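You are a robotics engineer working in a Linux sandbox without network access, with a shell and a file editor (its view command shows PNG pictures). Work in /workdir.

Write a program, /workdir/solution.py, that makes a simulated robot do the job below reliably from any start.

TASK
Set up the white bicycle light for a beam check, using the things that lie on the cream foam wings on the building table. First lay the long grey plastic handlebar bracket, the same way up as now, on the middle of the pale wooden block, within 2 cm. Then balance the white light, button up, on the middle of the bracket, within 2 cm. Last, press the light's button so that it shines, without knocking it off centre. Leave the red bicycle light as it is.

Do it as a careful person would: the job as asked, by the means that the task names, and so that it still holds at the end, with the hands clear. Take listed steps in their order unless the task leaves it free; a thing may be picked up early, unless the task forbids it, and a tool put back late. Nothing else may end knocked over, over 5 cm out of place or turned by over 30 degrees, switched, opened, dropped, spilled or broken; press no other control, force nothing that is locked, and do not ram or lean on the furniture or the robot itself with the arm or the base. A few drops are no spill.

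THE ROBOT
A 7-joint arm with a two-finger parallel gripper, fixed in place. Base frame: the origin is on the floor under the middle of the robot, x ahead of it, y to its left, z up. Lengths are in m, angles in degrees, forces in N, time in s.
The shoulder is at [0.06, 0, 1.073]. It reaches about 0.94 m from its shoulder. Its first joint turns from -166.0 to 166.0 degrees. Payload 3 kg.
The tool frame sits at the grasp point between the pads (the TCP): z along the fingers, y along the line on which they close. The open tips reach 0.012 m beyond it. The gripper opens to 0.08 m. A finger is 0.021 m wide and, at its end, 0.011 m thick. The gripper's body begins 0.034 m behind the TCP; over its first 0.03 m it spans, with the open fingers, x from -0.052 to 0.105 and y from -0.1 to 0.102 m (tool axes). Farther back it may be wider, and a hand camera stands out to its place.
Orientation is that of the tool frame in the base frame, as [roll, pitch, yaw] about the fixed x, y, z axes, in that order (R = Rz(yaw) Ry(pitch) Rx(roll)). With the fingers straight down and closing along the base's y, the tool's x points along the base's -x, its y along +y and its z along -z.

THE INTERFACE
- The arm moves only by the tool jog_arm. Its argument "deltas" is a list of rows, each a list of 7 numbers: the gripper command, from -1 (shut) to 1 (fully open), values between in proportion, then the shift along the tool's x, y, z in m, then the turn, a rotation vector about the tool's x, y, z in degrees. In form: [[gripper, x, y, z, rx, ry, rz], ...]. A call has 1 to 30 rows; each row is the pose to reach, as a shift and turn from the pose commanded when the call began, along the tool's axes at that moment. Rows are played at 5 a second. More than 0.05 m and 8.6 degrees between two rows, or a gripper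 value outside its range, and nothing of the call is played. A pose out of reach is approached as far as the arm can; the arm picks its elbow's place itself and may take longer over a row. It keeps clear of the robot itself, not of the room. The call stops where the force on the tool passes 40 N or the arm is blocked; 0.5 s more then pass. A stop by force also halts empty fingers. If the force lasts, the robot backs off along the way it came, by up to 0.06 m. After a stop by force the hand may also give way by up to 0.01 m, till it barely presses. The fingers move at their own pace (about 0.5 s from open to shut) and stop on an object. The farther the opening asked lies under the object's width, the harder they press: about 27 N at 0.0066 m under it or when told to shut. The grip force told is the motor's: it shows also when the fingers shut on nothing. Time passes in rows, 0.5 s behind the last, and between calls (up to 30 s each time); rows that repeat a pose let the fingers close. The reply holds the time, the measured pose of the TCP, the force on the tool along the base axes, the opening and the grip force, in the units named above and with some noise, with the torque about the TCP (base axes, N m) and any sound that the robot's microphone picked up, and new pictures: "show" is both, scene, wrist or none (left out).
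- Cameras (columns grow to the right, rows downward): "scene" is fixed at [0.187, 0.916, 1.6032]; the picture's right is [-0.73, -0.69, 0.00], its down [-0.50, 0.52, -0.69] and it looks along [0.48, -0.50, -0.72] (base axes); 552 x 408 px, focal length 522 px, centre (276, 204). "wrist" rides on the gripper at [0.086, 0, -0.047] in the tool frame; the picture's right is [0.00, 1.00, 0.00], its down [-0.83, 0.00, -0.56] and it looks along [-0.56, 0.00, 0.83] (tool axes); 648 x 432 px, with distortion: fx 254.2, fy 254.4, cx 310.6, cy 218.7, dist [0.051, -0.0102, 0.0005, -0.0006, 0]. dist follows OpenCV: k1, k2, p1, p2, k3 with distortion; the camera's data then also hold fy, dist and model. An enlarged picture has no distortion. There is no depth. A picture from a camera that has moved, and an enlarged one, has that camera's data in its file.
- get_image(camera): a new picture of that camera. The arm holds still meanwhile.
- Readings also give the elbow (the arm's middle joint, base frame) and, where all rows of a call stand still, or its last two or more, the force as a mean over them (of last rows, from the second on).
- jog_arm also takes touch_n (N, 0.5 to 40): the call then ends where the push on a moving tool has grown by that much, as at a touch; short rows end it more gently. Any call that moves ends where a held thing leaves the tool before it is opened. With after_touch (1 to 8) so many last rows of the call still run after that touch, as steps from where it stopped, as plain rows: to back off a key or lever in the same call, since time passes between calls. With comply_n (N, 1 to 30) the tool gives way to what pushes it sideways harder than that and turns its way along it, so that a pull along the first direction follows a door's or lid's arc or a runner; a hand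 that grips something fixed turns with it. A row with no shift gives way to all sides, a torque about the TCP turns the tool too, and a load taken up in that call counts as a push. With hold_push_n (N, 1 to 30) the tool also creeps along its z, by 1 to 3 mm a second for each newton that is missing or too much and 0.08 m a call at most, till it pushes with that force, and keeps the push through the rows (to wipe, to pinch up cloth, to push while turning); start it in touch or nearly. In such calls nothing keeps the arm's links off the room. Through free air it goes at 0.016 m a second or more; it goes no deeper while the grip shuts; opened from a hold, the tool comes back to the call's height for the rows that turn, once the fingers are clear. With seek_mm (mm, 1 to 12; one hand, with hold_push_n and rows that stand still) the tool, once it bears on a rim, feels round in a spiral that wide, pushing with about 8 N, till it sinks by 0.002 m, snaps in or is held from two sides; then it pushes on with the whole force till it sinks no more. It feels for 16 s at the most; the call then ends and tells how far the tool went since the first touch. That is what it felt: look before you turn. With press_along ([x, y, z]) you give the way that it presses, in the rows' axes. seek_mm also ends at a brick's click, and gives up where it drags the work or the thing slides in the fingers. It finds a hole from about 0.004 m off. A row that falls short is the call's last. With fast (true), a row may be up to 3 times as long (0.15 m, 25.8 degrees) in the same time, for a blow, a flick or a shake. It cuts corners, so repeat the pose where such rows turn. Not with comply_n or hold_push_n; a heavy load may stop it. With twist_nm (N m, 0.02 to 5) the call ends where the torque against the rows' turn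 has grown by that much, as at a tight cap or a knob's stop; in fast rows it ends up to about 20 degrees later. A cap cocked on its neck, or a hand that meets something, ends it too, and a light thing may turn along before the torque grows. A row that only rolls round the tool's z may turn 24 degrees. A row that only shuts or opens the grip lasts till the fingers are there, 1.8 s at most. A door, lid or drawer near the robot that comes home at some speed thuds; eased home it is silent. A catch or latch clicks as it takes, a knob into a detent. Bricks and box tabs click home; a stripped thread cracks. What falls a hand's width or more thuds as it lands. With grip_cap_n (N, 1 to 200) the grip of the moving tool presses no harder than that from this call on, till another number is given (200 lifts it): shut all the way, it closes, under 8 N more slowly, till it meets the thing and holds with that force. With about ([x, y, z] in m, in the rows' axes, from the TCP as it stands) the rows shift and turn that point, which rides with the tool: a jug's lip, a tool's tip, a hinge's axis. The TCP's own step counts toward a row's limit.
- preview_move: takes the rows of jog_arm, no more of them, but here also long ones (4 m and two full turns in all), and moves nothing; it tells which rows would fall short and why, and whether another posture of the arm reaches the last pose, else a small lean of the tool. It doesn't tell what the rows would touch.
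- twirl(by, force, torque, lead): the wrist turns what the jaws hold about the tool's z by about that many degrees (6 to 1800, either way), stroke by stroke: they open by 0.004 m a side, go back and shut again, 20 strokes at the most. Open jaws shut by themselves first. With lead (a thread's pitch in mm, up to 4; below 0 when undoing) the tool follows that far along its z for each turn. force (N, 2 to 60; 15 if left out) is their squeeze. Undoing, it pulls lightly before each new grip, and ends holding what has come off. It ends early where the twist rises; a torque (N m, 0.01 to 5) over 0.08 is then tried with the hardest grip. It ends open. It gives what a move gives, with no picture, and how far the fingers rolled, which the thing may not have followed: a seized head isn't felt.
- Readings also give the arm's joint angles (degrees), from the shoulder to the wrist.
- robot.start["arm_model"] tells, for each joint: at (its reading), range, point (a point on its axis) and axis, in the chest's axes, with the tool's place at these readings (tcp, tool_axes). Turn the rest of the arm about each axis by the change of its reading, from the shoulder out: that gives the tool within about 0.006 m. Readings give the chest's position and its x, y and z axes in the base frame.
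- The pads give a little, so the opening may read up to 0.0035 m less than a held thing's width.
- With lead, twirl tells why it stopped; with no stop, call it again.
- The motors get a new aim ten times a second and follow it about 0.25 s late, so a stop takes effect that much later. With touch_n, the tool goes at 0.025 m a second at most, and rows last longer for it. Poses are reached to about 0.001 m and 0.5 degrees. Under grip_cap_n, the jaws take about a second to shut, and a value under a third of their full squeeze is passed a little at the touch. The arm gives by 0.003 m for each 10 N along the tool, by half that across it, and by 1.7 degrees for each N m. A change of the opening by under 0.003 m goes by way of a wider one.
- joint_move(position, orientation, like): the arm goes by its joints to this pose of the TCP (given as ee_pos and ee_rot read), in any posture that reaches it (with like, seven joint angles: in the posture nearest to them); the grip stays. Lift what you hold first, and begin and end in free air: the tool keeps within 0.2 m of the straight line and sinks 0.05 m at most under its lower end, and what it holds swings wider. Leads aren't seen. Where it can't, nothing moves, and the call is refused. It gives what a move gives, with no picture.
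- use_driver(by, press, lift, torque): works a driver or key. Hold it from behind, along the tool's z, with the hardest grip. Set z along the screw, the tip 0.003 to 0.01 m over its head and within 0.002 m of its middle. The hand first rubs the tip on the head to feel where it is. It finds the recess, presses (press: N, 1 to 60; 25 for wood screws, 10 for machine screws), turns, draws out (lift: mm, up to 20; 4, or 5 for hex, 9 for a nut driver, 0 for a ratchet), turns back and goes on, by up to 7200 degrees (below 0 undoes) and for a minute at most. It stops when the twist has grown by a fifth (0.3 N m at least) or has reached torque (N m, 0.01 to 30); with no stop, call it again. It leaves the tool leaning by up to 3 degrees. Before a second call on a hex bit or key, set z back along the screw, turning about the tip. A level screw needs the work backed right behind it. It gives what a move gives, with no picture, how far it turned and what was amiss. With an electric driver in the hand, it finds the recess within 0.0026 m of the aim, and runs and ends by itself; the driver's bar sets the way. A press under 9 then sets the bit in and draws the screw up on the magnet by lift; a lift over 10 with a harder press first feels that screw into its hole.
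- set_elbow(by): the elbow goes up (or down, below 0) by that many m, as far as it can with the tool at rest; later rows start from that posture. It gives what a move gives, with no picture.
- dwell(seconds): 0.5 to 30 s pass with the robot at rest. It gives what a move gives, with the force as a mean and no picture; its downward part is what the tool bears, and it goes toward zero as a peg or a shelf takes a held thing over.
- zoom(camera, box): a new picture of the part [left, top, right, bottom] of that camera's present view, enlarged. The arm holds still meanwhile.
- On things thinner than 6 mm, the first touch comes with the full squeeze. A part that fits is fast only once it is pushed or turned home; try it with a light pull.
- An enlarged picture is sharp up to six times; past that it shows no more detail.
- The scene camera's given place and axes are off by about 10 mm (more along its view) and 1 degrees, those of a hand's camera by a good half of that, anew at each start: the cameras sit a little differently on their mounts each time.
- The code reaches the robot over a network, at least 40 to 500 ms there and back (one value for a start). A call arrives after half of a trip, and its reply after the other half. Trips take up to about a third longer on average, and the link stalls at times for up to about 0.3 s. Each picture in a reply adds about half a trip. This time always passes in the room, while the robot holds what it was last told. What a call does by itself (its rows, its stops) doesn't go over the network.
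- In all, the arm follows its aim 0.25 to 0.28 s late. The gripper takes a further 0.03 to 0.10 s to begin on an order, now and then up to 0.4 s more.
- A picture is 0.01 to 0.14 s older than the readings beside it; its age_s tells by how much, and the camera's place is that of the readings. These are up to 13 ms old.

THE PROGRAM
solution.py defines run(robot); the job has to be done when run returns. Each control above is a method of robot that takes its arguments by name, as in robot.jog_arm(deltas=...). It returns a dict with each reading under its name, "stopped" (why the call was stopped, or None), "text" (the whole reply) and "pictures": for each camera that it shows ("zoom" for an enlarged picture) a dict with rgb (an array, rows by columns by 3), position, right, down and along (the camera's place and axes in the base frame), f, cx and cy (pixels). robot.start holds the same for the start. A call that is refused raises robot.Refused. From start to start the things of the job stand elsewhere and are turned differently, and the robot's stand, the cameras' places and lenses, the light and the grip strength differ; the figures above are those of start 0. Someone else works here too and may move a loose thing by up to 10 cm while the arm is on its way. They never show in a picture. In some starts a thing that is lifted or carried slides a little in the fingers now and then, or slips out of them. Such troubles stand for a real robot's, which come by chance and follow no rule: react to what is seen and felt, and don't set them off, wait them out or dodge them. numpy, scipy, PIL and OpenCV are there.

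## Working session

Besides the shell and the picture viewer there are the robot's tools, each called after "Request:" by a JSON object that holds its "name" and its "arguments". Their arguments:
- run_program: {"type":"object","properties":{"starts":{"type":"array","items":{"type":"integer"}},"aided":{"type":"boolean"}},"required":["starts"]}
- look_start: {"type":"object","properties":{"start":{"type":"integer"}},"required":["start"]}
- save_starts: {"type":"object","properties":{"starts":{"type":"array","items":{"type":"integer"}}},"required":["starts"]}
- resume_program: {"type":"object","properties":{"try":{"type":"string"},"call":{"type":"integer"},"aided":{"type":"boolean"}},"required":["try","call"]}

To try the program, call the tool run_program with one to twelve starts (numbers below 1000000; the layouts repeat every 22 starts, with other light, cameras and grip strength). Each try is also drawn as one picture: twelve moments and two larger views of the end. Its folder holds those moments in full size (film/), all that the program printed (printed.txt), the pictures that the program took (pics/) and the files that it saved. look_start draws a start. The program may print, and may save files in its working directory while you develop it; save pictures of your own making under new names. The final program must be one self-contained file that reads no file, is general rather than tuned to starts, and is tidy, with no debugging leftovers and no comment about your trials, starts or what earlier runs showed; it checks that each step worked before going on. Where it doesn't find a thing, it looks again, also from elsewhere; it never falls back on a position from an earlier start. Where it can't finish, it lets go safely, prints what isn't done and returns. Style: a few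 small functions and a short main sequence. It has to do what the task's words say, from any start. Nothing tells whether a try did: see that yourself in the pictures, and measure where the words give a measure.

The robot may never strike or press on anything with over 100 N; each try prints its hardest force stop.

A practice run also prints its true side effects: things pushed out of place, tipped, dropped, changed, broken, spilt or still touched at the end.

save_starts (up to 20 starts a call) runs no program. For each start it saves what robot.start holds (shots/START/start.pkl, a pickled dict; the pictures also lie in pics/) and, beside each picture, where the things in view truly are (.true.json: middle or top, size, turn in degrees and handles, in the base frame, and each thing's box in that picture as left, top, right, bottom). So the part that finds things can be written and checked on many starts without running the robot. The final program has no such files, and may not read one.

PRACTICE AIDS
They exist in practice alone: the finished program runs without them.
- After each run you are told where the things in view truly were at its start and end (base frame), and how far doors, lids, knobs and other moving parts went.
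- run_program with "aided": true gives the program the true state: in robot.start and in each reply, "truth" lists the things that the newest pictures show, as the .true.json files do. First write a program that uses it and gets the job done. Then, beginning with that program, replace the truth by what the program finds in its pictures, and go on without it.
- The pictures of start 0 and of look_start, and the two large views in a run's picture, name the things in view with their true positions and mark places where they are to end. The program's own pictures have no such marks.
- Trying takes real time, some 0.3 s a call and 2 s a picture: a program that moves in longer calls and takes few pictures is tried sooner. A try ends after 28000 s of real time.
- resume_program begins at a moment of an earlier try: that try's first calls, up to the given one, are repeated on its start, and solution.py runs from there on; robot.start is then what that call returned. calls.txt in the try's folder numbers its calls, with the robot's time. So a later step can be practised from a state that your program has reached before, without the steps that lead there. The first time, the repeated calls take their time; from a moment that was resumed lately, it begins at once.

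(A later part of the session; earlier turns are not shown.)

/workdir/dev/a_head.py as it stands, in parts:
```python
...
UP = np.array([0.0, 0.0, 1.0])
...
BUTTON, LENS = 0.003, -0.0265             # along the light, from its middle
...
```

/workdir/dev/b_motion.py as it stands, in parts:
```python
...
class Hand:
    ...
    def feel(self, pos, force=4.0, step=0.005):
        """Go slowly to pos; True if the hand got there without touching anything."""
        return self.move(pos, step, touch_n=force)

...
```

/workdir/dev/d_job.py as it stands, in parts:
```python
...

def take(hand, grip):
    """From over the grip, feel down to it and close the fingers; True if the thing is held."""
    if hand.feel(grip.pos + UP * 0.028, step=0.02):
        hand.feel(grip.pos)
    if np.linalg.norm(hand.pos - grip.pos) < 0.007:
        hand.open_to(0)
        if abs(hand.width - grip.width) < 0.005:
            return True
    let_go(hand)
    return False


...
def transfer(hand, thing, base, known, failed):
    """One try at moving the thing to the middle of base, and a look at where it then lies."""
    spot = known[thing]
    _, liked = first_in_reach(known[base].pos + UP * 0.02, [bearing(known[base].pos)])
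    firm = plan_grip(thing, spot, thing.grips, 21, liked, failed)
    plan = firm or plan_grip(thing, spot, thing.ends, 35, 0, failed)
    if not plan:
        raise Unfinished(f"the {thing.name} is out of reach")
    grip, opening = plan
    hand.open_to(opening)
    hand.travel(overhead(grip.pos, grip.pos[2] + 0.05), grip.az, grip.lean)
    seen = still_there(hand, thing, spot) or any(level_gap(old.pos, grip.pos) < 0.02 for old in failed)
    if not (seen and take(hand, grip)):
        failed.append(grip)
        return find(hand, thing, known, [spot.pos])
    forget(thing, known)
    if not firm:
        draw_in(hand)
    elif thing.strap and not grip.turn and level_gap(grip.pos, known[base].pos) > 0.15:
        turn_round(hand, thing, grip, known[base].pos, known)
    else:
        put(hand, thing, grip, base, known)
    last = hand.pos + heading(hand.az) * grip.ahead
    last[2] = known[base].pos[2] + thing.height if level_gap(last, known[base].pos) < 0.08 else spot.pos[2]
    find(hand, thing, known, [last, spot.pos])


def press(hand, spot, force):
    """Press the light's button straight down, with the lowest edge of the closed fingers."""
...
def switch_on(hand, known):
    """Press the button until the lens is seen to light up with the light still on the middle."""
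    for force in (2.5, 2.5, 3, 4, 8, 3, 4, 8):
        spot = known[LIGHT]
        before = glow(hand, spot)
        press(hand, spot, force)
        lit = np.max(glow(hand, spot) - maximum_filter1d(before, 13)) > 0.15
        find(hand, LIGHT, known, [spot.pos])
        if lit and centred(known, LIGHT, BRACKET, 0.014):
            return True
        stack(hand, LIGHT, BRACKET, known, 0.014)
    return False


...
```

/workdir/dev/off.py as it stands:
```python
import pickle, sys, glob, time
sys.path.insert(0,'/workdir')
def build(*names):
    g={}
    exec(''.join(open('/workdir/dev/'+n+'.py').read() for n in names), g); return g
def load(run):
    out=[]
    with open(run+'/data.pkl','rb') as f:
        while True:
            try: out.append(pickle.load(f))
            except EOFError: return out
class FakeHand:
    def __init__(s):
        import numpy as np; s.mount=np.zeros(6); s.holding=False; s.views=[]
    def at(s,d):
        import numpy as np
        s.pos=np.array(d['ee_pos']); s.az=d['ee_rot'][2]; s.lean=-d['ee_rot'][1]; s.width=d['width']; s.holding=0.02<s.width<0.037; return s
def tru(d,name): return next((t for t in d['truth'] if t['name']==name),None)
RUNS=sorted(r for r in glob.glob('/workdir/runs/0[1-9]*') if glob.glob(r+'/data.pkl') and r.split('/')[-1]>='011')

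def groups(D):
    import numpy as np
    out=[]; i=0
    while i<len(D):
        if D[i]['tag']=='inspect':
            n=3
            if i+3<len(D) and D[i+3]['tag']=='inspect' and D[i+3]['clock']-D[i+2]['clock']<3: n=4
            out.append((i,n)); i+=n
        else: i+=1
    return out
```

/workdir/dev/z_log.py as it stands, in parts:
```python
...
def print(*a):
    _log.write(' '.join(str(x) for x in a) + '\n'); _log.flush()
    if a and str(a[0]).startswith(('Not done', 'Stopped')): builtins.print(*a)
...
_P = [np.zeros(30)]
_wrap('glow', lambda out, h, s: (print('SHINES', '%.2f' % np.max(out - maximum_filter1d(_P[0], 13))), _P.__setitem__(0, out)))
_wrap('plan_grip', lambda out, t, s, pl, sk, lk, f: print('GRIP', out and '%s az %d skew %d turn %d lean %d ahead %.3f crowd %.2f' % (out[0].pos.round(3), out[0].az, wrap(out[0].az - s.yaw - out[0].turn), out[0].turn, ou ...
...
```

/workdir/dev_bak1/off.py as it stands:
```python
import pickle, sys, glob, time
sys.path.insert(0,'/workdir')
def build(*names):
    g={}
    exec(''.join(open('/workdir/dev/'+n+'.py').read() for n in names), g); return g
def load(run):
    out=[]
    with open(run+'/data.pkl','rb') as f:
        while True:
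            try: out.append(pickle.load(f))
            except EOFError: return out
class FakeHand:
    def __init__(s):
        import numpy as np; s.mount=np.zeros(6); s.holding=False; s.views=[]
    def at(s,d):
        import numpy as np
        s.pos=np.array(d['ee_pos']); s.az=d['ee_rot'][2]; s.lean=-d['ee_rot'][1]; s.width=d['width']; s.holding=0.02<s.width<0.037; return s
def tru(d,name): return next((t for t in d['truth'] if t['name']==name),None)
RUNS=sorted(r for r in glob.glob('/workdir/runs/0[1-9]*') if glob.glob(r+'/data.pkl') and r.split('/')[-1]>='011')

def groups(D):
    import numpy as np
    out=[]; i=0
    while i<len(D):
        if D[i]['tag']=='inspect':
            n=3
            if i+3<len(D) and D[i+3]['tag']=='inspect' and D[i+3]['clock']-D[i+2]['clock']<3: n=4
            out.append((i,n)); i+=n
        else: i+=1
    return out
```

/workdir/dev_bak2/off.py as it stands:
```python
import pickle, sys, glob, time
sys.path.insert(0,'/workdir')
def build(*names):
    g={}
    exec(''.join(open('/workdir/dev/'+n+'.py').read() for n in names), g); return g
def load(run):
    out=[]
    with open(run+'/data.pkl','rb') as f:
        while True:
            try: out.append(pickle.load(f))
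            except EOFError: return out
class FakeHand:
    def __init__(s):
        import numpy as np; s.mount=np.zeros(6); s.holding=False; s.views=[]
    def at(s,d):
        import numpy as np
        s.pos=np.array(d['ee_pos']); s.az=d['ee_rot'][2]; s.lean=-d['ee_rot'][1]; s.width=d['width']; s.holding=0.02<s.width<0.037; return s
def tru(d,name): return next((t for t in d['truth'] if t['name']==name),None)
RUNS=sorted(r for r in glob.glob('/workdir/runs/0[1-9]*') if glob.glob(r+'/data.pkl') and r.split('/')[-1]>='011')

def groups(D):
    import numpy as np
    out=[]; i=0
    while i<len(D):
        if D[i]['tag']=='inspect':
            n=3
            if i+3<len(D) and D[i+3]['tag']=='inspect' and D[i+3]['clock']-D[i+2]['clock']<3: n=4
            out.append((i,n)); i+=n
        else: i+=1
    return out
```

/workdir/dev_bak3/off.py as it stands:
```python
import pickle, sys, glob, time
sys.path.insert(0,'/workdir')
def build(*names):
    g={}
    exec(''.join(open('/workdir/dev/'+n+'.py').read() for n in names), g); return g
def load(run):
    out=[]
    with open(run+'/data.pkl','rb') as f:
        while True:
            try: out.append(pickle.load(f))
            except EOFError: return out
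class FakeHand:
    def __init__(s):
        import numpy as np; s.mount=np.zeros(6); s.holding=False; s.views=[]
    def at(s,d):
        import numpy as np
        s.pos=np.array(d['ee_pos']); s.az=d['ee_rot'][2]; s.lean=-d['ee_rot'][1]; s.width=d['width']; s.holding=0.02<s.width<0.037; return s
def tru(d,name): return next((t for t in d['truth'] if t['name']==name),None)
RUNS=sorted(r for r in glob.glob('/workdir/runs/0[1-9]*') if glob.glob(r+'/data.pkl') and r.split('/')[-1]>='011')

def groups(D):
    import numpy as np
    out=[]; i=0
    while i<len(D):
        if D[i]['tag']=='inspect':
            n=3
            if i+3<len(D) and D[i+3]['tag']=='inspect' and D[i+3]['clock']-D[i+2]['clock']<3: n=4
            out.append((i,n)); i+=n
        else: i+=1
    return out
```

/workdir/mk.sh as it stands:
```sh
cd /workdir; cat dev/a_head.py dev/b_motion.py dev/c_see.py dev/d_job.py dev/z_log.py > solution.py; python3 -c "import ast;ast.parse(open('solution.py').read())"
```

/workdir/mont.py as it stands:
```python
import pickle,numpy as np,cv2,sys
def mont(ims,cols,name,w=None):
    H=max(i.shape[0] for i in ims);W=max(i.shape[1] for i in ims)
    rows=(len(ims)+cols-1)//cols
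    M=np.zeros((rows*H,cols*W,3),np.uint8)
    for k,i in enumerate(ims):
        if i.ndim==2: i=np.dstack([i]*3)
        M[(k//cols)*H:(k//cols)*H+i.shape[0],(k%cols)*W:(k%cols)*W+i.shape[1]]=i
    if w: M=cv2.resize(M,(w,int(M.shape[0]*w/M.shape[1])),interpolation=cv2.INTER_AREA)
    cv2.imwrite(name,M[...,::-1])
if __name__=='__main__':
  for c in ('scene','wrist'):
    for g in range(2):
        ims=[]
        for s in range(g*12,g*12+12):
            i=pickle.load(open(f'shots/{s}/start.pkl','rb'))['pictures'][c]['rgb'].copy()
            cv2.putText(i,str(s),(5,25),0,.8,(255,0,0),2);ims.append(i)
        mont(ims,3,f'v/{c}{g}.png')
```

```bash
cd /workdir && for r in 73 9; do echo == $r; grep -E '^GRIP|carry|^SEE' runs/036_start$r/log.txt | sed 's/  */ /g' | cut -c1-150; grep -E 'RESULT|heard' runs/036_start$r/log.txt | grep -v TEXT| sed -E 's/.*(e \[[^]]*\]).*heard: /\1 /; s/  */ /g' | tr '\n' ' ' | sed 's/\(off [0-9.]*\)/\1\n/g'; done; grep TEXT runs/036_start73/log.txt | head -2 | cut -c1-700
```

```text
== 73
SEE woode 85 [0.807 0.467 0.904] 92 err [ 0 -1 -2] -1 tilt 3
SEE white 78 [0.522 0.329 0.91 ] 166 err [ 0 0 -1] 2 tilt 3
SEE brack 88 [0.494 0.681 0.91 ] 270 err [ 1 -1 2] 0 tilt 3
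GRIP [0.494 0.674 0.909] az 436 skew -14 turn 180 lean 20 ahead 0.007 crowd 0.00 liked 26
go 136.7 carry [0.752 0.439 0.941] az 27 ln 24 e [-1 -1 0] w 0.0273 27.1 zmax 0.941 rows 13 
go 140.9 carry [0.801 0.464 0.941] az 27 ln 24 e [1 0 1] w 0.0273 26.9 zmax 0.941 rows 13 
SEE brack 84 [0.808 0.466 0.926] 206 err [ 0 -2 1] 0 tilt 3 | (woode 49)
GRIP [0.522 0.329 0.911] az 346 skew 0 turn 180 lean 20 ahead 0.000 crowd 0.00 liked 28
go 183.5 carry [0.709 0.418 0.939] az 26 ln 27 e [-1 -2 0] w 0.0294 27.1 zmax 0.939 rows 8 
go 185.2 carry [0.759 0.442 0.961] az 26 ln 27 e [0 0 1] w 0.0294 26.8 zmax 0.961 rows 3 
go 189.6 carry [0.808 0.466 0.961] az 26 ln 27 e [ 0 1 -1] w 0.0291 27.0 zmax 0.961 rows 13 
SEE white 87 [0.812 0.468 0.944] 206 err [ 1 -1 1] 1 tilt 3
e [-1 1 4] click, click'] RESULT 2.5 0.001 1 on 0.00 off 0.01
 err [ 1 -2 1] 1 tilt 3 e [0 0 6] click, click, click'] RESULT 2.5 0.001 1 on 0.17 off 0.00
 err [-1 -3 1] 1 tilt 3 e [0 0 6] click'] RESULT 2.5 0.001 1 on 0.00 off 0.24
 err [-2 -4 1] 1 tilt 3 e [1 0 6] click'] RESULT 5 0.001 1 on 0.21 off 0.00
 err [-2 -5 1] 1 tilt 3 e [1 1 7] click'] RESULT 5 0.001 1 on 0.00 off 0.19
 err [-2 -4 1] 1 tilt 3 e [0 0 5] click'] RESULT 5 0.001 1 on 0.18 off 0.00
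 err [-3 -5 1] 1 tilt 3 e [ 1 -1 6] click'] RESULT 2.5 0.001 0 on 0.00 off 0.21
 err [-4 -5 1] 1 tilt 3 e [ 0 -1 6] click, click'] RESULT 2.5 0.001 0 on 0.20 off 0.00
 err [-5 -6 1] 1 tilt 3 e [0 0 5] click, click'] RESULT 2.5 0.001 0 on 0.02 off 0.00
 err [-7 -7 1] 1 tilt 3 RESULT 5 0.001 0 on 0.00 off 0.15
 err [-9 -8 1] 1 tilt 3 RESULT 5 0.001 0 on 0.00 off 0.00
 err [-9 -9 1] 0 tilt 3 RESULT 5 0.001 0 on 0.07 off 0.00
 err [ -9 -11 1] 0 tilt 3 RESULT 8 0.002 1 on 0.66 off 0.00
 err [-10 -12 1] -1 tilt 3 RESULT 8 0.002 1 on 0.04 off 0.00
 err [-11 -13 1] -2 tilt 3 RESULT 8 0.002 1 on 0.20 off 0.86
 err [-12 -17 1] -3 tilt 3 == 9
SEE woode 78 [0.706 0.455 0.908] 344 err [ 2 3 -1] -2 tilt 3
SEE white 90 [0.462 0.459 0.906] 276 err [ 2 2 -1] -1 tilt 3
SEE brack 89 [0.394 0.694 0.91 ] 270 err [2 1 0] 0 tilt 3 | woode 54 [0.293 0.838 0.9 ] 182 err [-411 386 -9] -164 tilt 3
GRIP [0.394 0.687 0.906] az 443 skew -7 turn 180 lean 0 ahead 0.007 crowd 0.00 liked 0
SEE brack 88 [0.394 0.694 0.912] 270 err [2 1 2] 0 tilt 3 | (woode 51)
GRIP [0.394 0.687 0.908] az 429 skew -21 turn 180 lean 0 ahead 0.007 crowd 0.00 liked 0
SEE brack 89 [0.394 0.695 0.91 ] 270 err [2 2 0] 0 tilt 3 | woode 52 [0.294 0.829 0.908] 182 err [-410 377 -1] -164 tilt 3
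GRIP [0.394 0.719 0.906] az 270 skew 0 turn 0 lean 0 ahead 0.025 crowd 0.00 liked 0
go 165.6 carry [0.637 0.415 0.942] az 30 ln 0 e [ 0 -1 1] w 0.034 35.0 zmax 0.942 rows 18 
go 169.1 carry [0.684 0.442 0.942] az 30 ln 0 e [-2 1 -1] w 0.034 35.0 zmax 0.942 rows 13 
SEE brack 86 [0.71 0.458 0.928] 26 err [2 1 0] -1 tilt 3 | woode 79 [0.705 0.453 0.91 ] 344 err [1 1 1] -2 tilt 3
GRIP [0.462 0.459 0.905] az 276 skew 0 turn 0 lean 5 ahead 0.000 crowd 0.00 liked 2
go 204.5 carry [0.54 0.458 0.933] az -136 ln 5 e [0 1 0] w 0.0291 35.5 zmax 0.933 rows 8 
SEE white 89 [0.54 0.46 0.906] 224 err [ 1 1 -1] 0 tilt 3
GRIP [0.54 0.46 0.905] az 404 skew 0 turn 180 lean 5 ahead 0.000 crowd 0.00 liked 2
go 243.9 carry [0.611 0.41 0.94 ] az 26 ln 5 e [ 1 -1 -1] w 0.0294 35.2 zmax 0.940 rows 5 
go 245.3 carry [0.66 0.434 0.96 ] az 26 ln 5 e [-1 1 0] w 0.0294 34.9 zmax 0.960 rows 3 
go 249.0 carry [0.71 0.458 0.96 ] az 26 ln 5 e [ 0 -1 0] w 0.0294 35.2 zmax 0.960 rows 13 
SEE white 84 [0.709 0.459 0.946] 206 err [1 1 0] -1 tilt 5 | woode 64 [0.706 0.454 0.91 ] 346 err [2 2 1] 0 tilt 3
e [ 1 -1 9] click, click'] RESULT 2.5 0.001 1 on 0.59 off 0.00
 err [1 2 0] -1 tilt 5 e [-1 0 8] click'] RESULT 2.5 0.001 1 on 0.00 off 0.60
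 err [1 2 0] -1 tilt 5 e [1 1 8] click'] RESULT 2.5 0.001 1 on 0.57 off 0.00
 err [1 2 0] -1 tilt 5 e [0 1 7] click'] RESULT 5 0.001 1 on 0.00 off 0.50
 err [1 1 0] -1 tilt 5 e [2 1 8] click'] RESULT 5 0.001 1 on 0.00 off 0.00
 err [0 1 0] -1 tilt 5 e [ 0 -1 8] click'] RESULT 5 0.001 1 on 0.49 off 0.00
 err [-1 2 0] 0 tilt 5 e [ 0 -1 9] click'] RESULT 2.5 0.001 0 on 0.00 off 0.54
 err [-1 2 0] 0 tilt 5 e [ 1 -1 8] click'] RESULT 2.5 0.001 0 on 0.60 off 0.00
 err [-1 3 0] 0 tilt 5 e [1 0 8] click'] RESULT 2.5 0.001 0 on 0.00 off 0.00
 err [-2 2 0] 0 tilt 5 e [0 1 8] click'] RESULT 5 0.001 0 on 0.00 off 0.61
 err [-2 2 0] 0 tilt 5 e [0 0 8] click'] RESULT 5 0.001 0 on 0.60 off 0.00
 err [-1 2 0] 0 tilt 5 e [1 0 8] click'] RESULT 5 0.001 0 on 0.00 off 0.55
 err [-2 2 0] 0 tilt 5 e [0 0 7] click'] RESULT 8 0.002 1 on 0.01 off 0.00
 err [-2 2 0] 0 tilt 5 e [0 0 8] click'] RESULT 8 0.002 1 on 0.59 off 0.00
 err [-2 3 0] 0 tilt 5 e [-1 -1 8] click, click'] RESULT 8 0.002 1 on 0.01 off 0.00
 err [-2 2 0] 0 tilt 5 TEXT clock: 381.7 / ee_pos: [0.8115, 0.4672, 0.9599] / ee_rot: [-180.0, -28.1, 26.0] / wrist_force: [0.0, -0.3, 1.7] / wrist_torque: [-0.01, 0.03, 0.01] / grip_width: 0.0 / grip_force: 21.6 / joint angles: [31.8, 63.4, 1.1, 44.4, -5.5, 44.4, -171.0] / elbow: [0.3315, 0.1718, 1.139] / joints allow a turn about the tool's z of: [300.0, -40.0] / chest position: [-0.0, -0.0001, 1.0729] / chest axes: [[1.0, 0.0, 0.0], [0.0, 1.0, 0.0], [0.0, 0.0, 1.0]] / heard: click / stopped in row 20: the force on the tool changed by as much as was asked; the commanded pose now lies on the row's line, as far along as the tool got
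TEXT clock: 406.8 / ee_pos: [0.811, 0.467, 0.959] / ee_rot: [179.8, -27.8, 26.0] / wrist_force: [-0.4, 0.7, 1.4] / wrist_torque: [-0.03, 0.04, -0.01] / grip_width: 0.0001 / grip_force: 18.6 / joint angles: [31.8, 63.5, 1.0, 44.3, -5.6, 44.7, -170.9] / elbow: [0.3304, 0.1707, 1.143] / joints allow a turn about the tool's z of: [300.0, -40.0] / chest position: [-0.0, -0.0001, 1.0729] / chest axes: [[1.0, 0.0, 0.0], [0.0, 1.0, 0.0], [0.0, 0.0, 1.0]] / heard: click, click / stopped in row 19: the force on the tool changed by as much as was asked; the commanded pose now lies on the row's line, as far along as the tool got
```

```bash
cd /workdir && awk '/GRIP/{c++} c>=1&&c<=3' runs/036_start9/log.txt | grep -v -E 'inspect|look_from' | sed 's/  */ /g' | cut -c1-170 | head -30; cd dev; python3 t30.py 036_start73; python3 - <<'E'
import pickle,numpy as np,cv2,sys
sys.path.insert(0,'/workdir'); sys.path.insert(0,'/workdir/dev')
from off import load
from mont import mont
D=pickle.load(open('/workdir/dev/lens.pkl','rb'))
np.set_printoptions(precision=2,linewidth=220,suppress=True)
for e in D[:9]:
    p=np.median((e[3]@[1,-1/3,0])[32:65],0); print(np.int32((p[24:73:2]-5)*100))
a=cv2.imread('/workdir/v/a.png')[...,::-1]
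D=[d for d in load('/workdir/runs/036_start9') if d['tag']=='still_there'][:3]
b=cv2.resize(np.hstack([d['pic']['rgb'] for d in D]),(1440,320)); cv2.imwrite('/workdir/v/a.png',np.vstack([a,b])[...,::-1])
E
```

```text
GRIP [0.394 0.687 0.906] az 443 skew -7 turn 180 lean 0 ahead 0.007 crowd 0.00 liked 0
open 0.046 0.0459 0.1 
go 109.4 travel [0.375 0.648 0.956] az 83 ln 0 e [ 1 -1 -1] w 0.0459 0.1 
STILL bracket True 0.76 err [2 1 0] 0 tilt 3
go 111.5 take [0.394 0.687 0.934] az 83 ln 0 e [ -9 -20 13] w 0.0459 0.0 STOP the force on the tool chang 
go 112.9 let_go [0.384 0.667 0.977] az 83 ln 0 e [-1 -1 -1] w 0.0459 0.1 
go 114.2 travel [0.375 0.648 1. ] az 83 ln 0 e [-1 1 1] w 0.0459 0.1 
go 117.7 travel [0.368 0.64 0.994] az 64 ln 34 e [ 0 -1 -1] w 0.0459 0.1 
SEE brack 88 [0.394 0.694 0.912] 270 err [2 1 2] 0 tilt 3 | (woode 51)
GRIP [0.394 0.687 0.908] az 429 skew -21 turn 180 lean 0 ahead 0.007 crowd 0.00 liked 0
open 0.05 0.0499 0.1 
go 131.4 travel [0.375 0.648 0.958] az 69 ln 0 e [1 0 0] w 0.0499 0.0 
STILL bracket True 0.79 err [2 1 2] 0 tilt 3
go 133.7 take [0.394 0.687 0.936] az 69 ln 0 e [ -8 -13 10] w 0.0499 0.4 STOP the force on the tool chang 
go 135.1 let_go [0.386 0.674 0.976] az 69 ln 0 e [ 0 -1 -2] w 0.0499 0.1 
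go 136.2 travel [0.375 0.65 1. ] az 69 ln 0 e [-1 -1 0] w 0.0499 0.1 
go 139.5 travel [0.368 0.64 0.996] az 64 ln 34 e [0 0 0] w 0.0499 0.0 
SEE brack 89 [0.394 0.695 0.91 ] 270 err [2 2 0] 0 tilt 3 | woode 52 [0.294 0.829 0.908] 182 err [-410 377 -1] -164 tilt 3
GRIP [0.394 0.719 0.906] az 270 skew 0 turn 0 lean 0 ahead 0.025 crowd 0.00 liked 0
open 0.054 0.0538 0.1 
go 154.7 travel [0.373 0.674 0.956] az -90 ln 0 e [-1 2 0] w 0.0538 0.1 
STILL bracket True 0.70 err [2 2 0] 0 tilt 3
go 157.8 take [0.394 0.719 0.934] az -90 ln 0 e [ 0 -2 -1] w 0.0538 0.0 
go 159.8 take [0.394 0.719 0.906] az -90 ln 0 e [1 1 0] w 0.0538 0.0 
open 0 0.034 35.6 
go 165.6 carry [0.637 0.415 0.942] az 30 ln 0 e [ 0 -1 1] w 0.034 35.0 zmax 0.942 rows 18 
STILL wooden block True 0.60 err [ 2 3 -1] -2 tilt 3
go 169.1 carry [0.684 0.442 0.942] az 30 ln 0 e [-2 1 -1] w 0.034 35.0 zmax 0.942 rows 13 
go 171.0 lower [0.684 0.442 0.915] az 30 ln 0 e [ 0 1 12] w 0.034 34.5 STOP the force on the tool chang 
open 0.039 0.0389 0.0 
[ 29  29  29  28  28  24  19 -16 -55 -64 -69 -69 -91  28  39  45  40  50  46  52  50  54  56  56  56]
[ 39  38  37  36  32  28 -10 -46 -56 -61 -62 -82  34  48  54  49  59  54  60  59  62  65  65  65  66]
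[ 36  35  33  29  18 -27 -49 -53 -52 -45  39  68  68  54  52  47  57  50  58  56  60  63  63  63  63]
[ 35  35  33  33  31  31  25  19 -28 -56 -65 -69 -68 -69  38  45  44  50  46  52  53  55  58  59  59]
[ 42  41  37  34  15 -23 -36 -42 -45 -48  61  68  67  51  53  51  58  57  65  61  66  67  68  68  68]
[ 42  43  42  40  39  32  16 -26 -45 -55 -61 -63  -5  51  56  52  62  56  63  61  65  67  68  68  68]
[ 38  37  32  30  -2 -30 -37 -38 -35 -34  68  68  67  49  49  49  51  55  61  58  62  63  64  64  64]
[ 29  33  33  32  31  26  15 -22 -42 -49 -51 -56 -26  45  49  45  56  48  55  54  57  60  61  61  61]
[-75 -78  15  25  18   0 -20 -26 -30 -34 -36  68  68  61  49  47  55  50  58  55  61  63  63  63  64]
```

View /workdir/v/a.png

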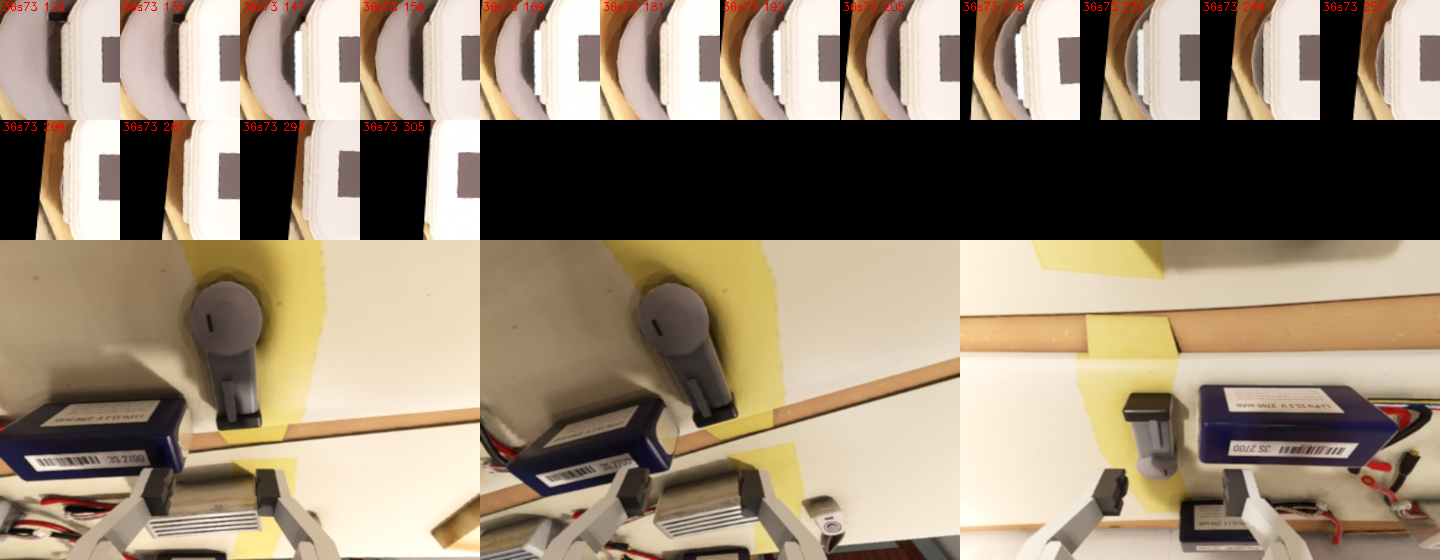

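```bash
cd /workdir/dev && python3 t30.py 023 033 034 036 && python3 - <<'E'
import pickle,numpy as np,itertools
from scipy.ndimage import maximum_filter1d as mx
D=pickle.load(open('lens.pkl','rb'))
D=[e for e in D if not (e[0]=='036_start73' and int(e[1])>235)]
R={}
for e in D:
    p=np.median((e[3]@[1,-1/3,0])[32:65],0)     # 97 samples, 0.25 mm, centre 48 = LENS
    edge=68+np.argmin(np.diff(p[68:]))
    body=np.median(p[edge-12:edge-2])
    R.setdefault(e[0],[]).append((e[1],p[edge-48:edge-22]-body,p.max() ,edge,body))
lab={'036_start73':[0,0,1,0,1,0,1,0,1,0],'036_start9':[0,1,0,1,0,0,1,0,1,1,0,1,0,0,1,1],'023_start44':[0,0,0,1],'033_start67':[0,0,0,1],'034_start73':[0,0]}
np.set_printoptions(linewidth=220)
for r in ('036_start73','033_start70','033_start71'):
    for x in R[r][:4]: print(r[-2:],x[0],x[3],np.int32(x[1]*100))
for clamp,k in ((-.2,13),(-.3,13),(-.3,9),(-.25,5),(-.3,5),(-.3,3),(-.4,5)):
    pos=[];neg=[]
    for r,L in R.items():
        l=lab.get(r,[0,1])
        for (a,la),(b,lb) in itertools.permutations(zip(L,l),2):
            v=np.max(np.maximum(b[1],clamp)-mx(np.maximum(a[1],clamp),k))
            (pos if lb and not la else neg).append((round(float(v),2),r[-2:]))
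    print(clamp,k,'pos',sorted(pos)[:3],'neg',sorted(neg)[-4:])
E
```

```text
73 123 82 [ -32  -34  -37  -51  -73  -93 -112 -118 -121 -125 -126 -127 -126 -127 -148  -86  -28  -21  -18  -14  -11  -14  -16  -11   -7  -11]
73 135 80 [ -33  -34  -37  -53  -76  -90 -112 -118 -122 -125 -127 -128 -128 -128 -148 -106  -31  -23  -18  -15  -11  -14  -16  -13   -6  -10]
73 147 79 [ -37  -44  -64  -91 -110 -113 -116 -117 -118 -116 -113 -109 -106  -24    4    4    4    4    3   -9  -15  -11  -15  -16  -12   -6]
73 158 81 [ -27  -27  -31  -33  -35  -40  -61  -87 -107 -116 -121 -124 -127 -128 -128 -128 -139 -128  -41  -20  -19  -14  -13  -14  -17   -8]
70 145 85 [ -64  -75  -81  -86  -93  -96  -98 -108  -93  -17    5    6    9   12   15   16   12    8   -4  -20  -21   18   25   23   23   24]
70 155 87 [-77 -77 -76 -75 -69   5  53  56  56  56  56  56  56  56  43  21  15  11   0 -13 -16  11  16  16  19  22]
71 152 82 [ -44  -50  -60  -67  -70  -77  -76  -78  -83  -88  -89  -96 -109  -65  -17   -6    0    7    9    5   -7  -22  -18   14   18   18]
71 163 83 [-65 -73 -80 -84 -89 -88 -85 -78 -54  23  58  59  59  59  59  57  42  17   9   2 -12 -24   1  18  17  19]
-0.2 13 pos [(0.0, '73'), (0.0, '73'), (0.0, '73')] neg [(0.18, '73'), (0.19, '73'), (0.19, '73'), (0.21, '73')]
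-0.3 13 pos [(0.0, '73'), (0.0, '73'), (0.0, '73')] neg [(0.18, '73'), (0.19, '73'), (0.19, '73'), (0.21, '73')]
-0.3 9 pos [(0.0, '73'), (0.0, '73'), (0.0, '73')] neg [(0.21, '73'), (0.22, '73'), (0.24, '73'), (0.27, '73')]
-0.25 5 pos [(0.0, '73'), (0.0, '73'), (0.0, '73')] neg [(0.29, '73'), (0.3, '73'), (0.31, '73'), (0.32, '73')]
-0.3 5 pos [(0.0, '73'), (0.0, '73'), (0.0, '73')] neg [(0.29, '73'), (0.3, '73'), (0.36, '73'), (0.37, '73')]
-0.3 3 pos [(0.0, '73'), (0.06, '73'), (0.24, '73')] neg [(0.36, '73'), (0.36, '73'), (0.37, '73'), (0.37, '73')]
-0.4 5 pos [(0.0, '73'), (0.0, '73'), (0.03, '73')] neg [(0.29, '73'), (0.3, '73'), (0.46, '73'), (0.47, '73')]
```

```bash
cd /workdir/dev && cat > t35.py <<'E'
import pickle,numpy as np,itertools
from scipy.ndimage import maximum_filter1d as mx
D=pickle.load(open('lens.pkl','rb'))
D=[e for e in D if not (e[0]=='036_start73' and int(e[1])>235)]
R={}
for e in D:
    p=np.median((e[3]@[1,-1/3,0])[32:65],0)     # 97 samples, 0.25 mm, centre 48 = LENS
    edge=68+np.argmin(np.diff(p[68:]))
    body=np.median(p[edge-12:edge-2])
    R.setdefault(e[0],[]).append((e[1],p[edge-44:edge-24]-body,p.max() ,edge,body))
lab={'036_start73':[0,0,1,0,1,0,1,0,1,1],'036_start9':[0,1,0,1,0,0,1,0,1,1,0,1,0,0,1,1],'023_start44':[0,0,0,1],'033_start67':[0,0,0,1],'034_start73':[0,0]}
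np.set_printoptions(linewidth=220)
print([x[3] for L in R.values() for x in L])
for clamp,k in ((-.2,13),(-.3,13),(-.3,9),(-.25,5),(-.3,7),(-.3,5),(-.3,3),(-.4,7),(-.4,5)):
    pos=[];neg=[]
    for r,L in R.items():
        l=lab.get(r,[0,1])
        for (a,la),(b,lb) in itertools.permutations(zip(L,l),2):
            v=np.max(np.maximum(b[1],clamp)-mx(np.maximum(a[1],clamp),k))
            (pos if lb and not la else neg).append((round(float(v),2),r[-2:],a[0],b[0]))
    print(clamp,k,'pos',[x[:2] for x in sorted(pos)[:3]],'neg',sorted(neg)[-3:])
E
python3 t35.py
```

```text
[np.int64(83), np.int64(82), np.int64(83), np.int64(81), np.int64(83), np.int64(83), np.int64(84), np.int64(85), np.int64(84), np.int64(82), np.int64(86), np.int64(85), np.int64(84), np.int64(88), np.int64(83), np.int64(84), np.int64(85), np.int64(83), np.int64(82), np.int64(83), np.int64(85), np.int64(85), np.int64(85), np.int64(85), np.int64(85), np.int64(87), np.int64(82), np.int64(83), np.int64(84), np.int64(85), np.int64(82), np.int64(81), np.int64(82), np.int64(80), np.int64(79), np.int64(81), np.int64(79), np.int64(79), np.int64(79), np.int64(80), np.int64(79), np.int64(80), np.int64(87), np.int64(87), np.int64(85), np.int64(85), np.int64(85), np.int64(85), np.int64(87), np.int64(87), np.int64(84), np.int64(87), np.int64(87), np.int64(87), np.int64(85), np.int64(87), np.int64(87), np.int64(86)]
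-0.2 13 pos [(0.12, '73'), (0.12, '73'), (0.12, '73')] neg [(0.1, 't9', '316', '327'), (0.11, 't9', '229', '327'), (0.12, 't9', '291', '327')]
-0.3 13 pos [(0.12, '73'), (0.12, '73'), (0.12, '73')] neg [(0.1, 't9', '316', '327'), (0.11, 't9', '229', '327'), (0.12, 't9', '291', '327')]
-0.3 9 pos [(0.18, '73'), (0.18, '73'), (0.19, '73')] neg [(0.16, 't9', '265', '327'), (0.16, 't9', '278', '327'), (0.22, '46', '135', '124')]
-0.25 5 pos [(0.25, '73'), (0.25, '73'), (0.25, '73')] neg [(0.16, 't9', '278', '218'), (0.19, 't9', '278', '327'), (0.23, '46', '135', '124')]
-0.3 7 pos [(0.2, '73'), (0.22, '73'), (0.23, '73')] neg [(0.16, 't9', '278', '218'), (0.19, 't9', '278', '327'), (0.23, '46', '135', '124')]
-0.3 5 pos [(0.26, '73'), (0.28, '73'), (0.28, '73')] neg [(0.17, '73', '231', '192'), (0.19, 't9', '278', '327'), (0.23, '46', '135', '124')]
-0.3 3 pos [(0.3, '73'), (0.3, '73'), (0.3, '73')] neg [(0.23, '73', '218', '192'), (0.24, '73', '231', '169'), (0.34, '73', '231', '192')]
-0.4 7 pos [(0.2, '73'), (0.22, '73'), (0.23, '73')] neg [(0.16, 't9', '278', '218'), (0.19, 't9', '278', '327'), (0.23, '46', '135', '124')]
-0.4 5 pos [(0.26, '73'), (0.28, '73'), (0.28, '73')] neg [(0.19, 't9', '278', '327'), (0.23, '46', '135', '124'), (0.27, '73', '231', '192')]
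```

```bash
cd /workdir/dev && sed -e 's/edge=68+np.argmin(np.diff(p\[68:\]))/edge=0/; s/body=np.median(p\[edge-12:edge-2\])/body=np.median(p[61:73])/; s/p\[edge-44:edge-24\]/p[24:54]/; /^print(\[x\[3\]/d' -e 's/for clamp,k in .*/for clamp,k in itertools.product((-.15,-.2,-.25,-.3),(9,11,13,17)):/' t35.py > t36.py; python3 t36.py; echo; sed -i 's/p\[24:54\]/p[32:50]/' t36.py; python3 t36.py
```

```text
-0.15 9 pos [(0.16, '73'), (0.16, '73'), (0.16, '73')] neg [(0.04, '73', '192', '231'), (0.05, '73', '169', '147'), (0.07, '73', '169', '231')]
-0.15 11 pos [(0.16, '73'), (0.16, '73'), (0.16, '73')] neg [(0.04, '73', '169', '218'), (0.05, '73', '169', '147'), (0.07, '73', '169', '231')]
-0.15 13 pos [(0.15, '73'), (0.16, '73'), (0.16, '73')] neg [(0.04, '73', '169', '218'), (0.05, '73', '169', '147'), (0.07, '73', '169', '231')]
-0.15 17 pos [(0.12, '73'), (0.12, '73'), (0.13, '73')] neg [(0.04, '73', '169', '218'), (0.05, '73', '169', '147'), (0.07, '73', '169', '231')]
-0.2 9 pos [(0.21, '73'), (0.21, '73'), (0.21, '73')] neg [(0.06, 't9', '327', '196'), (0.07, '73', '158', '205'), (0.07, '73', '169', '231')]
-0.2 11 pos [(0.16, '73'), (0.18, '73'), (0.18, '73')] neg [(0.06, 't9', '327', '196'), (0.07, '73', '158', '205'), (0.07, '73', '169', '231')]
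-0.2 13 pos [(0.15, '73'), (0.16, '73'), (0.16, '73')] neg [(0.06, 't9', '327', '196'), (0.07, '73', '158', '205'), (0.07, '73', '169', '231')]
-0.2 17 pos [(0.12, '73'), (0.12, '73'), (0.13, '73')] neg [(0.06, 't9', '327', '196'), (0.07, '73', '158', '205'), (0.07, '73', '169', '231')]
-0.25 9 pos [(0.21, '73'), (0.22, '73'), (0.22, '73')] neg [(0.11, 't9', '253', '196'), (0.11, 't9', '291', '196'), (0.11, 't9', '327', '196')]
-0.25 11 pos [(0.17, '73'), (0.18, '73'), (0.18, '73')] neg [(0.11, 't9', '253', '196'), (0.11, 't9', '291', '196'), (0.11, 't9', '327', '196')]
-0.25 13 pos [(0.15, '73'), (0.16, '73'), (0.16, '73')] neg [(0.11, 't9', '253', '196'), (0.11, 't9', '291', '196'), (0.11, 't9', '327', '196')]
-0.25 17 pos [(0.12, '73'), (0.12, '73'), (0.13, '73')] neg [(0.11, 't9', '253', '196'), (0.11, 't9', '291', '196'), (0.11, 't9', '327', '196')]
-0.3 9 pos [(0.21, '73'), (0.22, '73'), (0.22, '73')] neg [(0.15, 't9', '253', '196'), (0.16, 't9', '291', '196'), (0.16, 't9', '327', '196')]
-0.3 11 pos [(0.17, '73'), (0.18, '73'), (0.18, '73')] neg [(0.15, 't9', '253', '196'), (0.16, 't9', '291', '196'), (0.16, 't9', '327', '196')]
-0.3 13 pos [(0.15, '73'), (0.16, '73'), (0.16, '73')] neg [(0.15, 't9', '253', '196'), (0.16, 't9', '291', '196'), (0.16, 't9', '327', '196')]
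-0.3 17 pos [(0.12, '73'), (0.12, '73'), (0.13, '73')] neg [(0.15, 't9', '253', '196'), (0.16, 't9', '291', '196'), (0.16, 't9', '327', '196')]

-0.15 9 pos [(0.16, '73'), (0.16, '73'), (0.16, '73')] neg [(0.07, 't9', '240', '207'), (0.07, 't9', '240', '348'), (0.08, 't9', '240', '265')]
-0.15 11 pos [(0.16, '73'), (0.16, '73'), (0.16, '73')] neg [(0.07, 't9', '240', '207'), (0.07, 't9', '240', '348'), (0.08, 't9', '240', '265')]
-0.15 13 pos [(0.16, '73'), (0.16, '73'), (0.16, '73')] neg [(0.07, 't9', '240', '207'), (0.07, 't9', '240', '348'), (0.08, 't9', '240', '265')]
-0.15 17 pos [(0.16, '73'), (0.16, '73'), (0.16, '73')] neg [(0.07, 't9', '240', '207'), (0.07, 't9', '240', '348'), (0.08, 't9', '240', '265')]
-0.2 9 pos [(0.21, '73'), (0.21, '73'), (0.21, '73')] neg [(0.07, 't9', '240', '207'), (0.07, 't9', '240', '348'), (0.08, 't9', '240', '265')]
-0.2 11 pos [(0.21, '73'), (0.21, '73'), (0.21, '73')] neg [(0.07, 't9', '240', '207'), (0.07, 't9', '240', '348'), (0.08, 't9', '240', '265')]
-0.2 13 pos [(0.21, '73'), (0.21, '73'), (0.21, '73')] neg [(0.07, 't9', '240', '207'), (0.07, 't9', '240', '348'), (0.08, 't9', '240', '265')]
-0.2 17 pos [(0.21, '73'), (0.21, '73'), (0.21, '73')] neg [(0.07, 't9', '240', '207'), (0.07, 't9', '240', '348'), (0.08, 't9', '240', '265')]
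-0.25 9 pos [(0.23, '73'), (0.23, '73'), (0.24, '73')] neg [(0.07, 't9', '240', '207'), (0.07, 't9', '240', '348'), (0.08, 't9', '240', '265')]
-0.25 11 pos [(0.23, '73'), (0.23, '73'), (0.24, '73')] neg [(0.07, 't9', '240', '207'), (0.07, 't9', '240', '348'), (0.08, 't9', '240', '265')]
-0.25 13 pos [(0.23, '73'), (0.23, '73'), (0.24, '73')] neg [(0.07, 't9', '240', '207'), (0.07, 't9', '240', '348'), (0.08, 't9', '240', '265')]
-0.25 17 pos [(0.23, '73'), (0.23, '73'), (0.24, '73')] neg [(0.07, 't9', '240', '207'), (0.07, 't9', '240', '348'), (0.08, 't9', '240', '265')]
-0.3 9 pos [(0.24, '73'), (0.24, '73'), (0.24, '73')] neg [(0.08, '73', '158', '135'), (0.08, '73', '158', '181'), (0.08, 't9', '240', '265')]
-0.3 11 pos [(0.23, '73'), (0.23, '73'), (0.24, '73')] neg [(0.08, '73', '158', '135'), (0.08, '73', '158', '181'), (0.08, 't9', '240', '265')]
-0.3 13 pos [(0.23, '73'), (0.23, '73'), (0.24, '73')] neg [(0.08, '73', '158', '135'), (0.08, '73', '158', '181'), (0.08, 't9', '240', '265')]
-0.3 17 pos [(0.23, '73'), (0.23, '73'), (0.24, '73')] neg [(0.08, '73', '158', '135'), (0.08, '73', '158', '181'), (0.08, 't9', '240', '265')]
```

```bash
cd /workdir/dev && sed -i 's/itertools.product((-.15,-.2,-.25,-.3),(9,11,13,17))/itertools.product((-.2,-.25,-.3),(99,))/' t36.py; for z in 32:49 32:50 32:51 32:53 36:51; do echo $z; sed "s/p\[32:50\]/p[$z]/" t36.py > t37.py; python3 t37.py; done
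```

```text
32:49
-0.2 99 pos [(0.16, 't9'), (0.16, 't9'), (0.16, 't9')] neg [(0.41, 't9', '240', '185'), (0.44, 't9', '240', '207'), (0.44, 't9', '240', '265')]
-0.25 99 pos [(0.21, 't9'), (0.21, 't9'), (0.21, 't9')] neg [(0.41, 't9', '240', '185'), (0.44, 't9', '240', '207'), (0.44, 't9', '240', '265')]
-0.3 99 pos [(0.26, 't9'), (0.26, 't9'), (0.26, 't9')] neg [(0.41, 't9', '240', '185'), (0.44, 't9', '240', '207'), (0.44, 't9', '240', '265')]
32:50
-0.2 99 pos [(0.21, '73'), (0.21, '73'), (0.21, '73')] neg [(0.07, 't9', '240', '207'), (0.07, 't9', '240', '348'), (0.08, 't9', '240', '265')]
-0.25 99 pos [(0.23, '73'), (0.23, '73'), (0.24, '73')] neg [(0.07, 't9', '240', '207'), (0.07, 't9', '240', '348'), (0.08, 't9', '240', '265')]
-0.3 99 pos [(0.23, '73'), (0.23, '73'), (0.24, '73')] neg [(0.07, 't9', '240', '207'), (0.07, 't9', '240', '348'), (0.08, 't9', '240', '265')]
32:51
-0.2 99 pos [(0.16, '73'), (0.18, '73'), (0.18, '73')] neg [(0.05, '73', '158', '205'), (0.05, '73', '169', '147'), (0.07, '73', '169', '231')]
-0.25 99 pos [(0.16, '73'), (0.18, '73'), (0.18, '73')] neg [(0.08, '73', '158', '181'), (0.1, '73', '123', '205'), (0.1, '73', '158', '205')]
-0.3 99 pos [(0.16, '73'), (0.18, '73'), (0.18, '73')] neg [(0.1, '73', '123', '181'), (0.11, '73', '158', '205'), (0.12, '73', '123', '205')]
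32:53
-0.2 99 pos [(0.12, '73'), (0.12, '73'), (0.13, '73')] neg [(0.07, '73', '169', '231'), (0.08, '73', '158', '135'), (0.08, '73', '158', '205')]
-0.25 99 pos [(0.12, '73'), (0.12, '73'), (0.13, '73')] neg [(0.07, '73', '171', '182'), (0.08, '73', '158', '135'), (0.08, '73', '158', '205')]
-0.3 99 pos [(0.12, '73'), (0.12, '73'), (0.13, '73')] neg [(0.1, 't9', '291', '196'), (0.1, 't9', '316', '196'), (0.1, 't9', '327', '196')]
36:51
-0.2 99 pos [(0.16, '73'), (0.18, '73'), (0.18, '73')] neg [(0.05, '73', '158', '205'), (0.05, '73', '169', '147'), (0.07, '73', '169', '231')]
-0.25 99 pos [(0.16, '73'), (0.18, '73'), (0.18, '73')] neg [(0.08, '73', '158', '181'), (0.1, '73', '123', '205'), (0.1, '73', '158', '205')]
-0.3 99 pos [(0.16, '73'), (0.18, '73'), (0.18, '73')] neg [(0.13, '73', '158', '135'), (0.13, '73', '158', '181'), (0.15, '73', '158', '205')]
```

```bash
cd /workdir && python3 - <<'E'
p='dev/d_job.py'; s=open(p).read()
s=s.replace("maximum_filter1d(before, 13)) > 0.15","maximum_filter1d(before, 11)) > 0.125")
s=s.replace('''def take(hand, grip):
    """From over the grip, feel down to it and close the fingers; True if the thing is held."""
    if hand.feel(grip.pos + UP * 0.028, step=0.02):
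''','''def take(hand, grip, points):
    """Pass over the raised points to the grip, feel down and close the fingers; True if it holds."""
    tallest = points[np.hypot(*(points - hand.pos).T[:2]) < 0.06, 2].max(initial=0)
    if hand.feel(grip.pos + UP * np.clip(tallest + 0.022 - grip.pos[2], 0.028, 0.055), step=0.02):
''').replace("take(hand, grip))","take(hand, grip, spot.around))").replace("grip.pos[2] + 0.05), grip.az","grip.pos[2] + 0.055), grip.az")
open(p,'w').write(s)
p='dev/z_log.py'; s=open(p).read()
s=s.replace("_P[0], 13","_P[0], 11"); open(p,'w').write(s)
E
sh mk.sh; cat > g.sh <<'E'
for f in "$@"; do echo "== $f"; grep -E '^(SEE|STILL.*False|SHINES|GRIP|END|Not|Stopped|open 0 0.0[1-9][0-9]* [0-9]\.)|STOP|heard|zmax' $f/log.txt | grep -vE 'lower.* (8|9|10|11|12|13)\] w|zmax 0.9[0-6][0-9] rows ([1-9]|13) $' | sed -E 's/  */ /g; s/STOP.*on the tool chan[a-z]*/TOUCH/; s/\[ /[/g; s/\b0\././g; s/ tilt [0-5]\b//g; s/ \| \([a-z]* [0-9/-]*\)//g; s/ crowd .00//; s/^go [0-9.]* //; s/^press.*heard: //; s/ ahead [-.0-9]*//; s/^(SEE [a-z]* [0-9]*) \[[^]]*\] -?[0-9]* err/\1/' | cut -c1-130 | tr '\n' ';' | sed 's/;GRIP/\nGRIP/g'; echo; done
E
```

```text
(no output)
```

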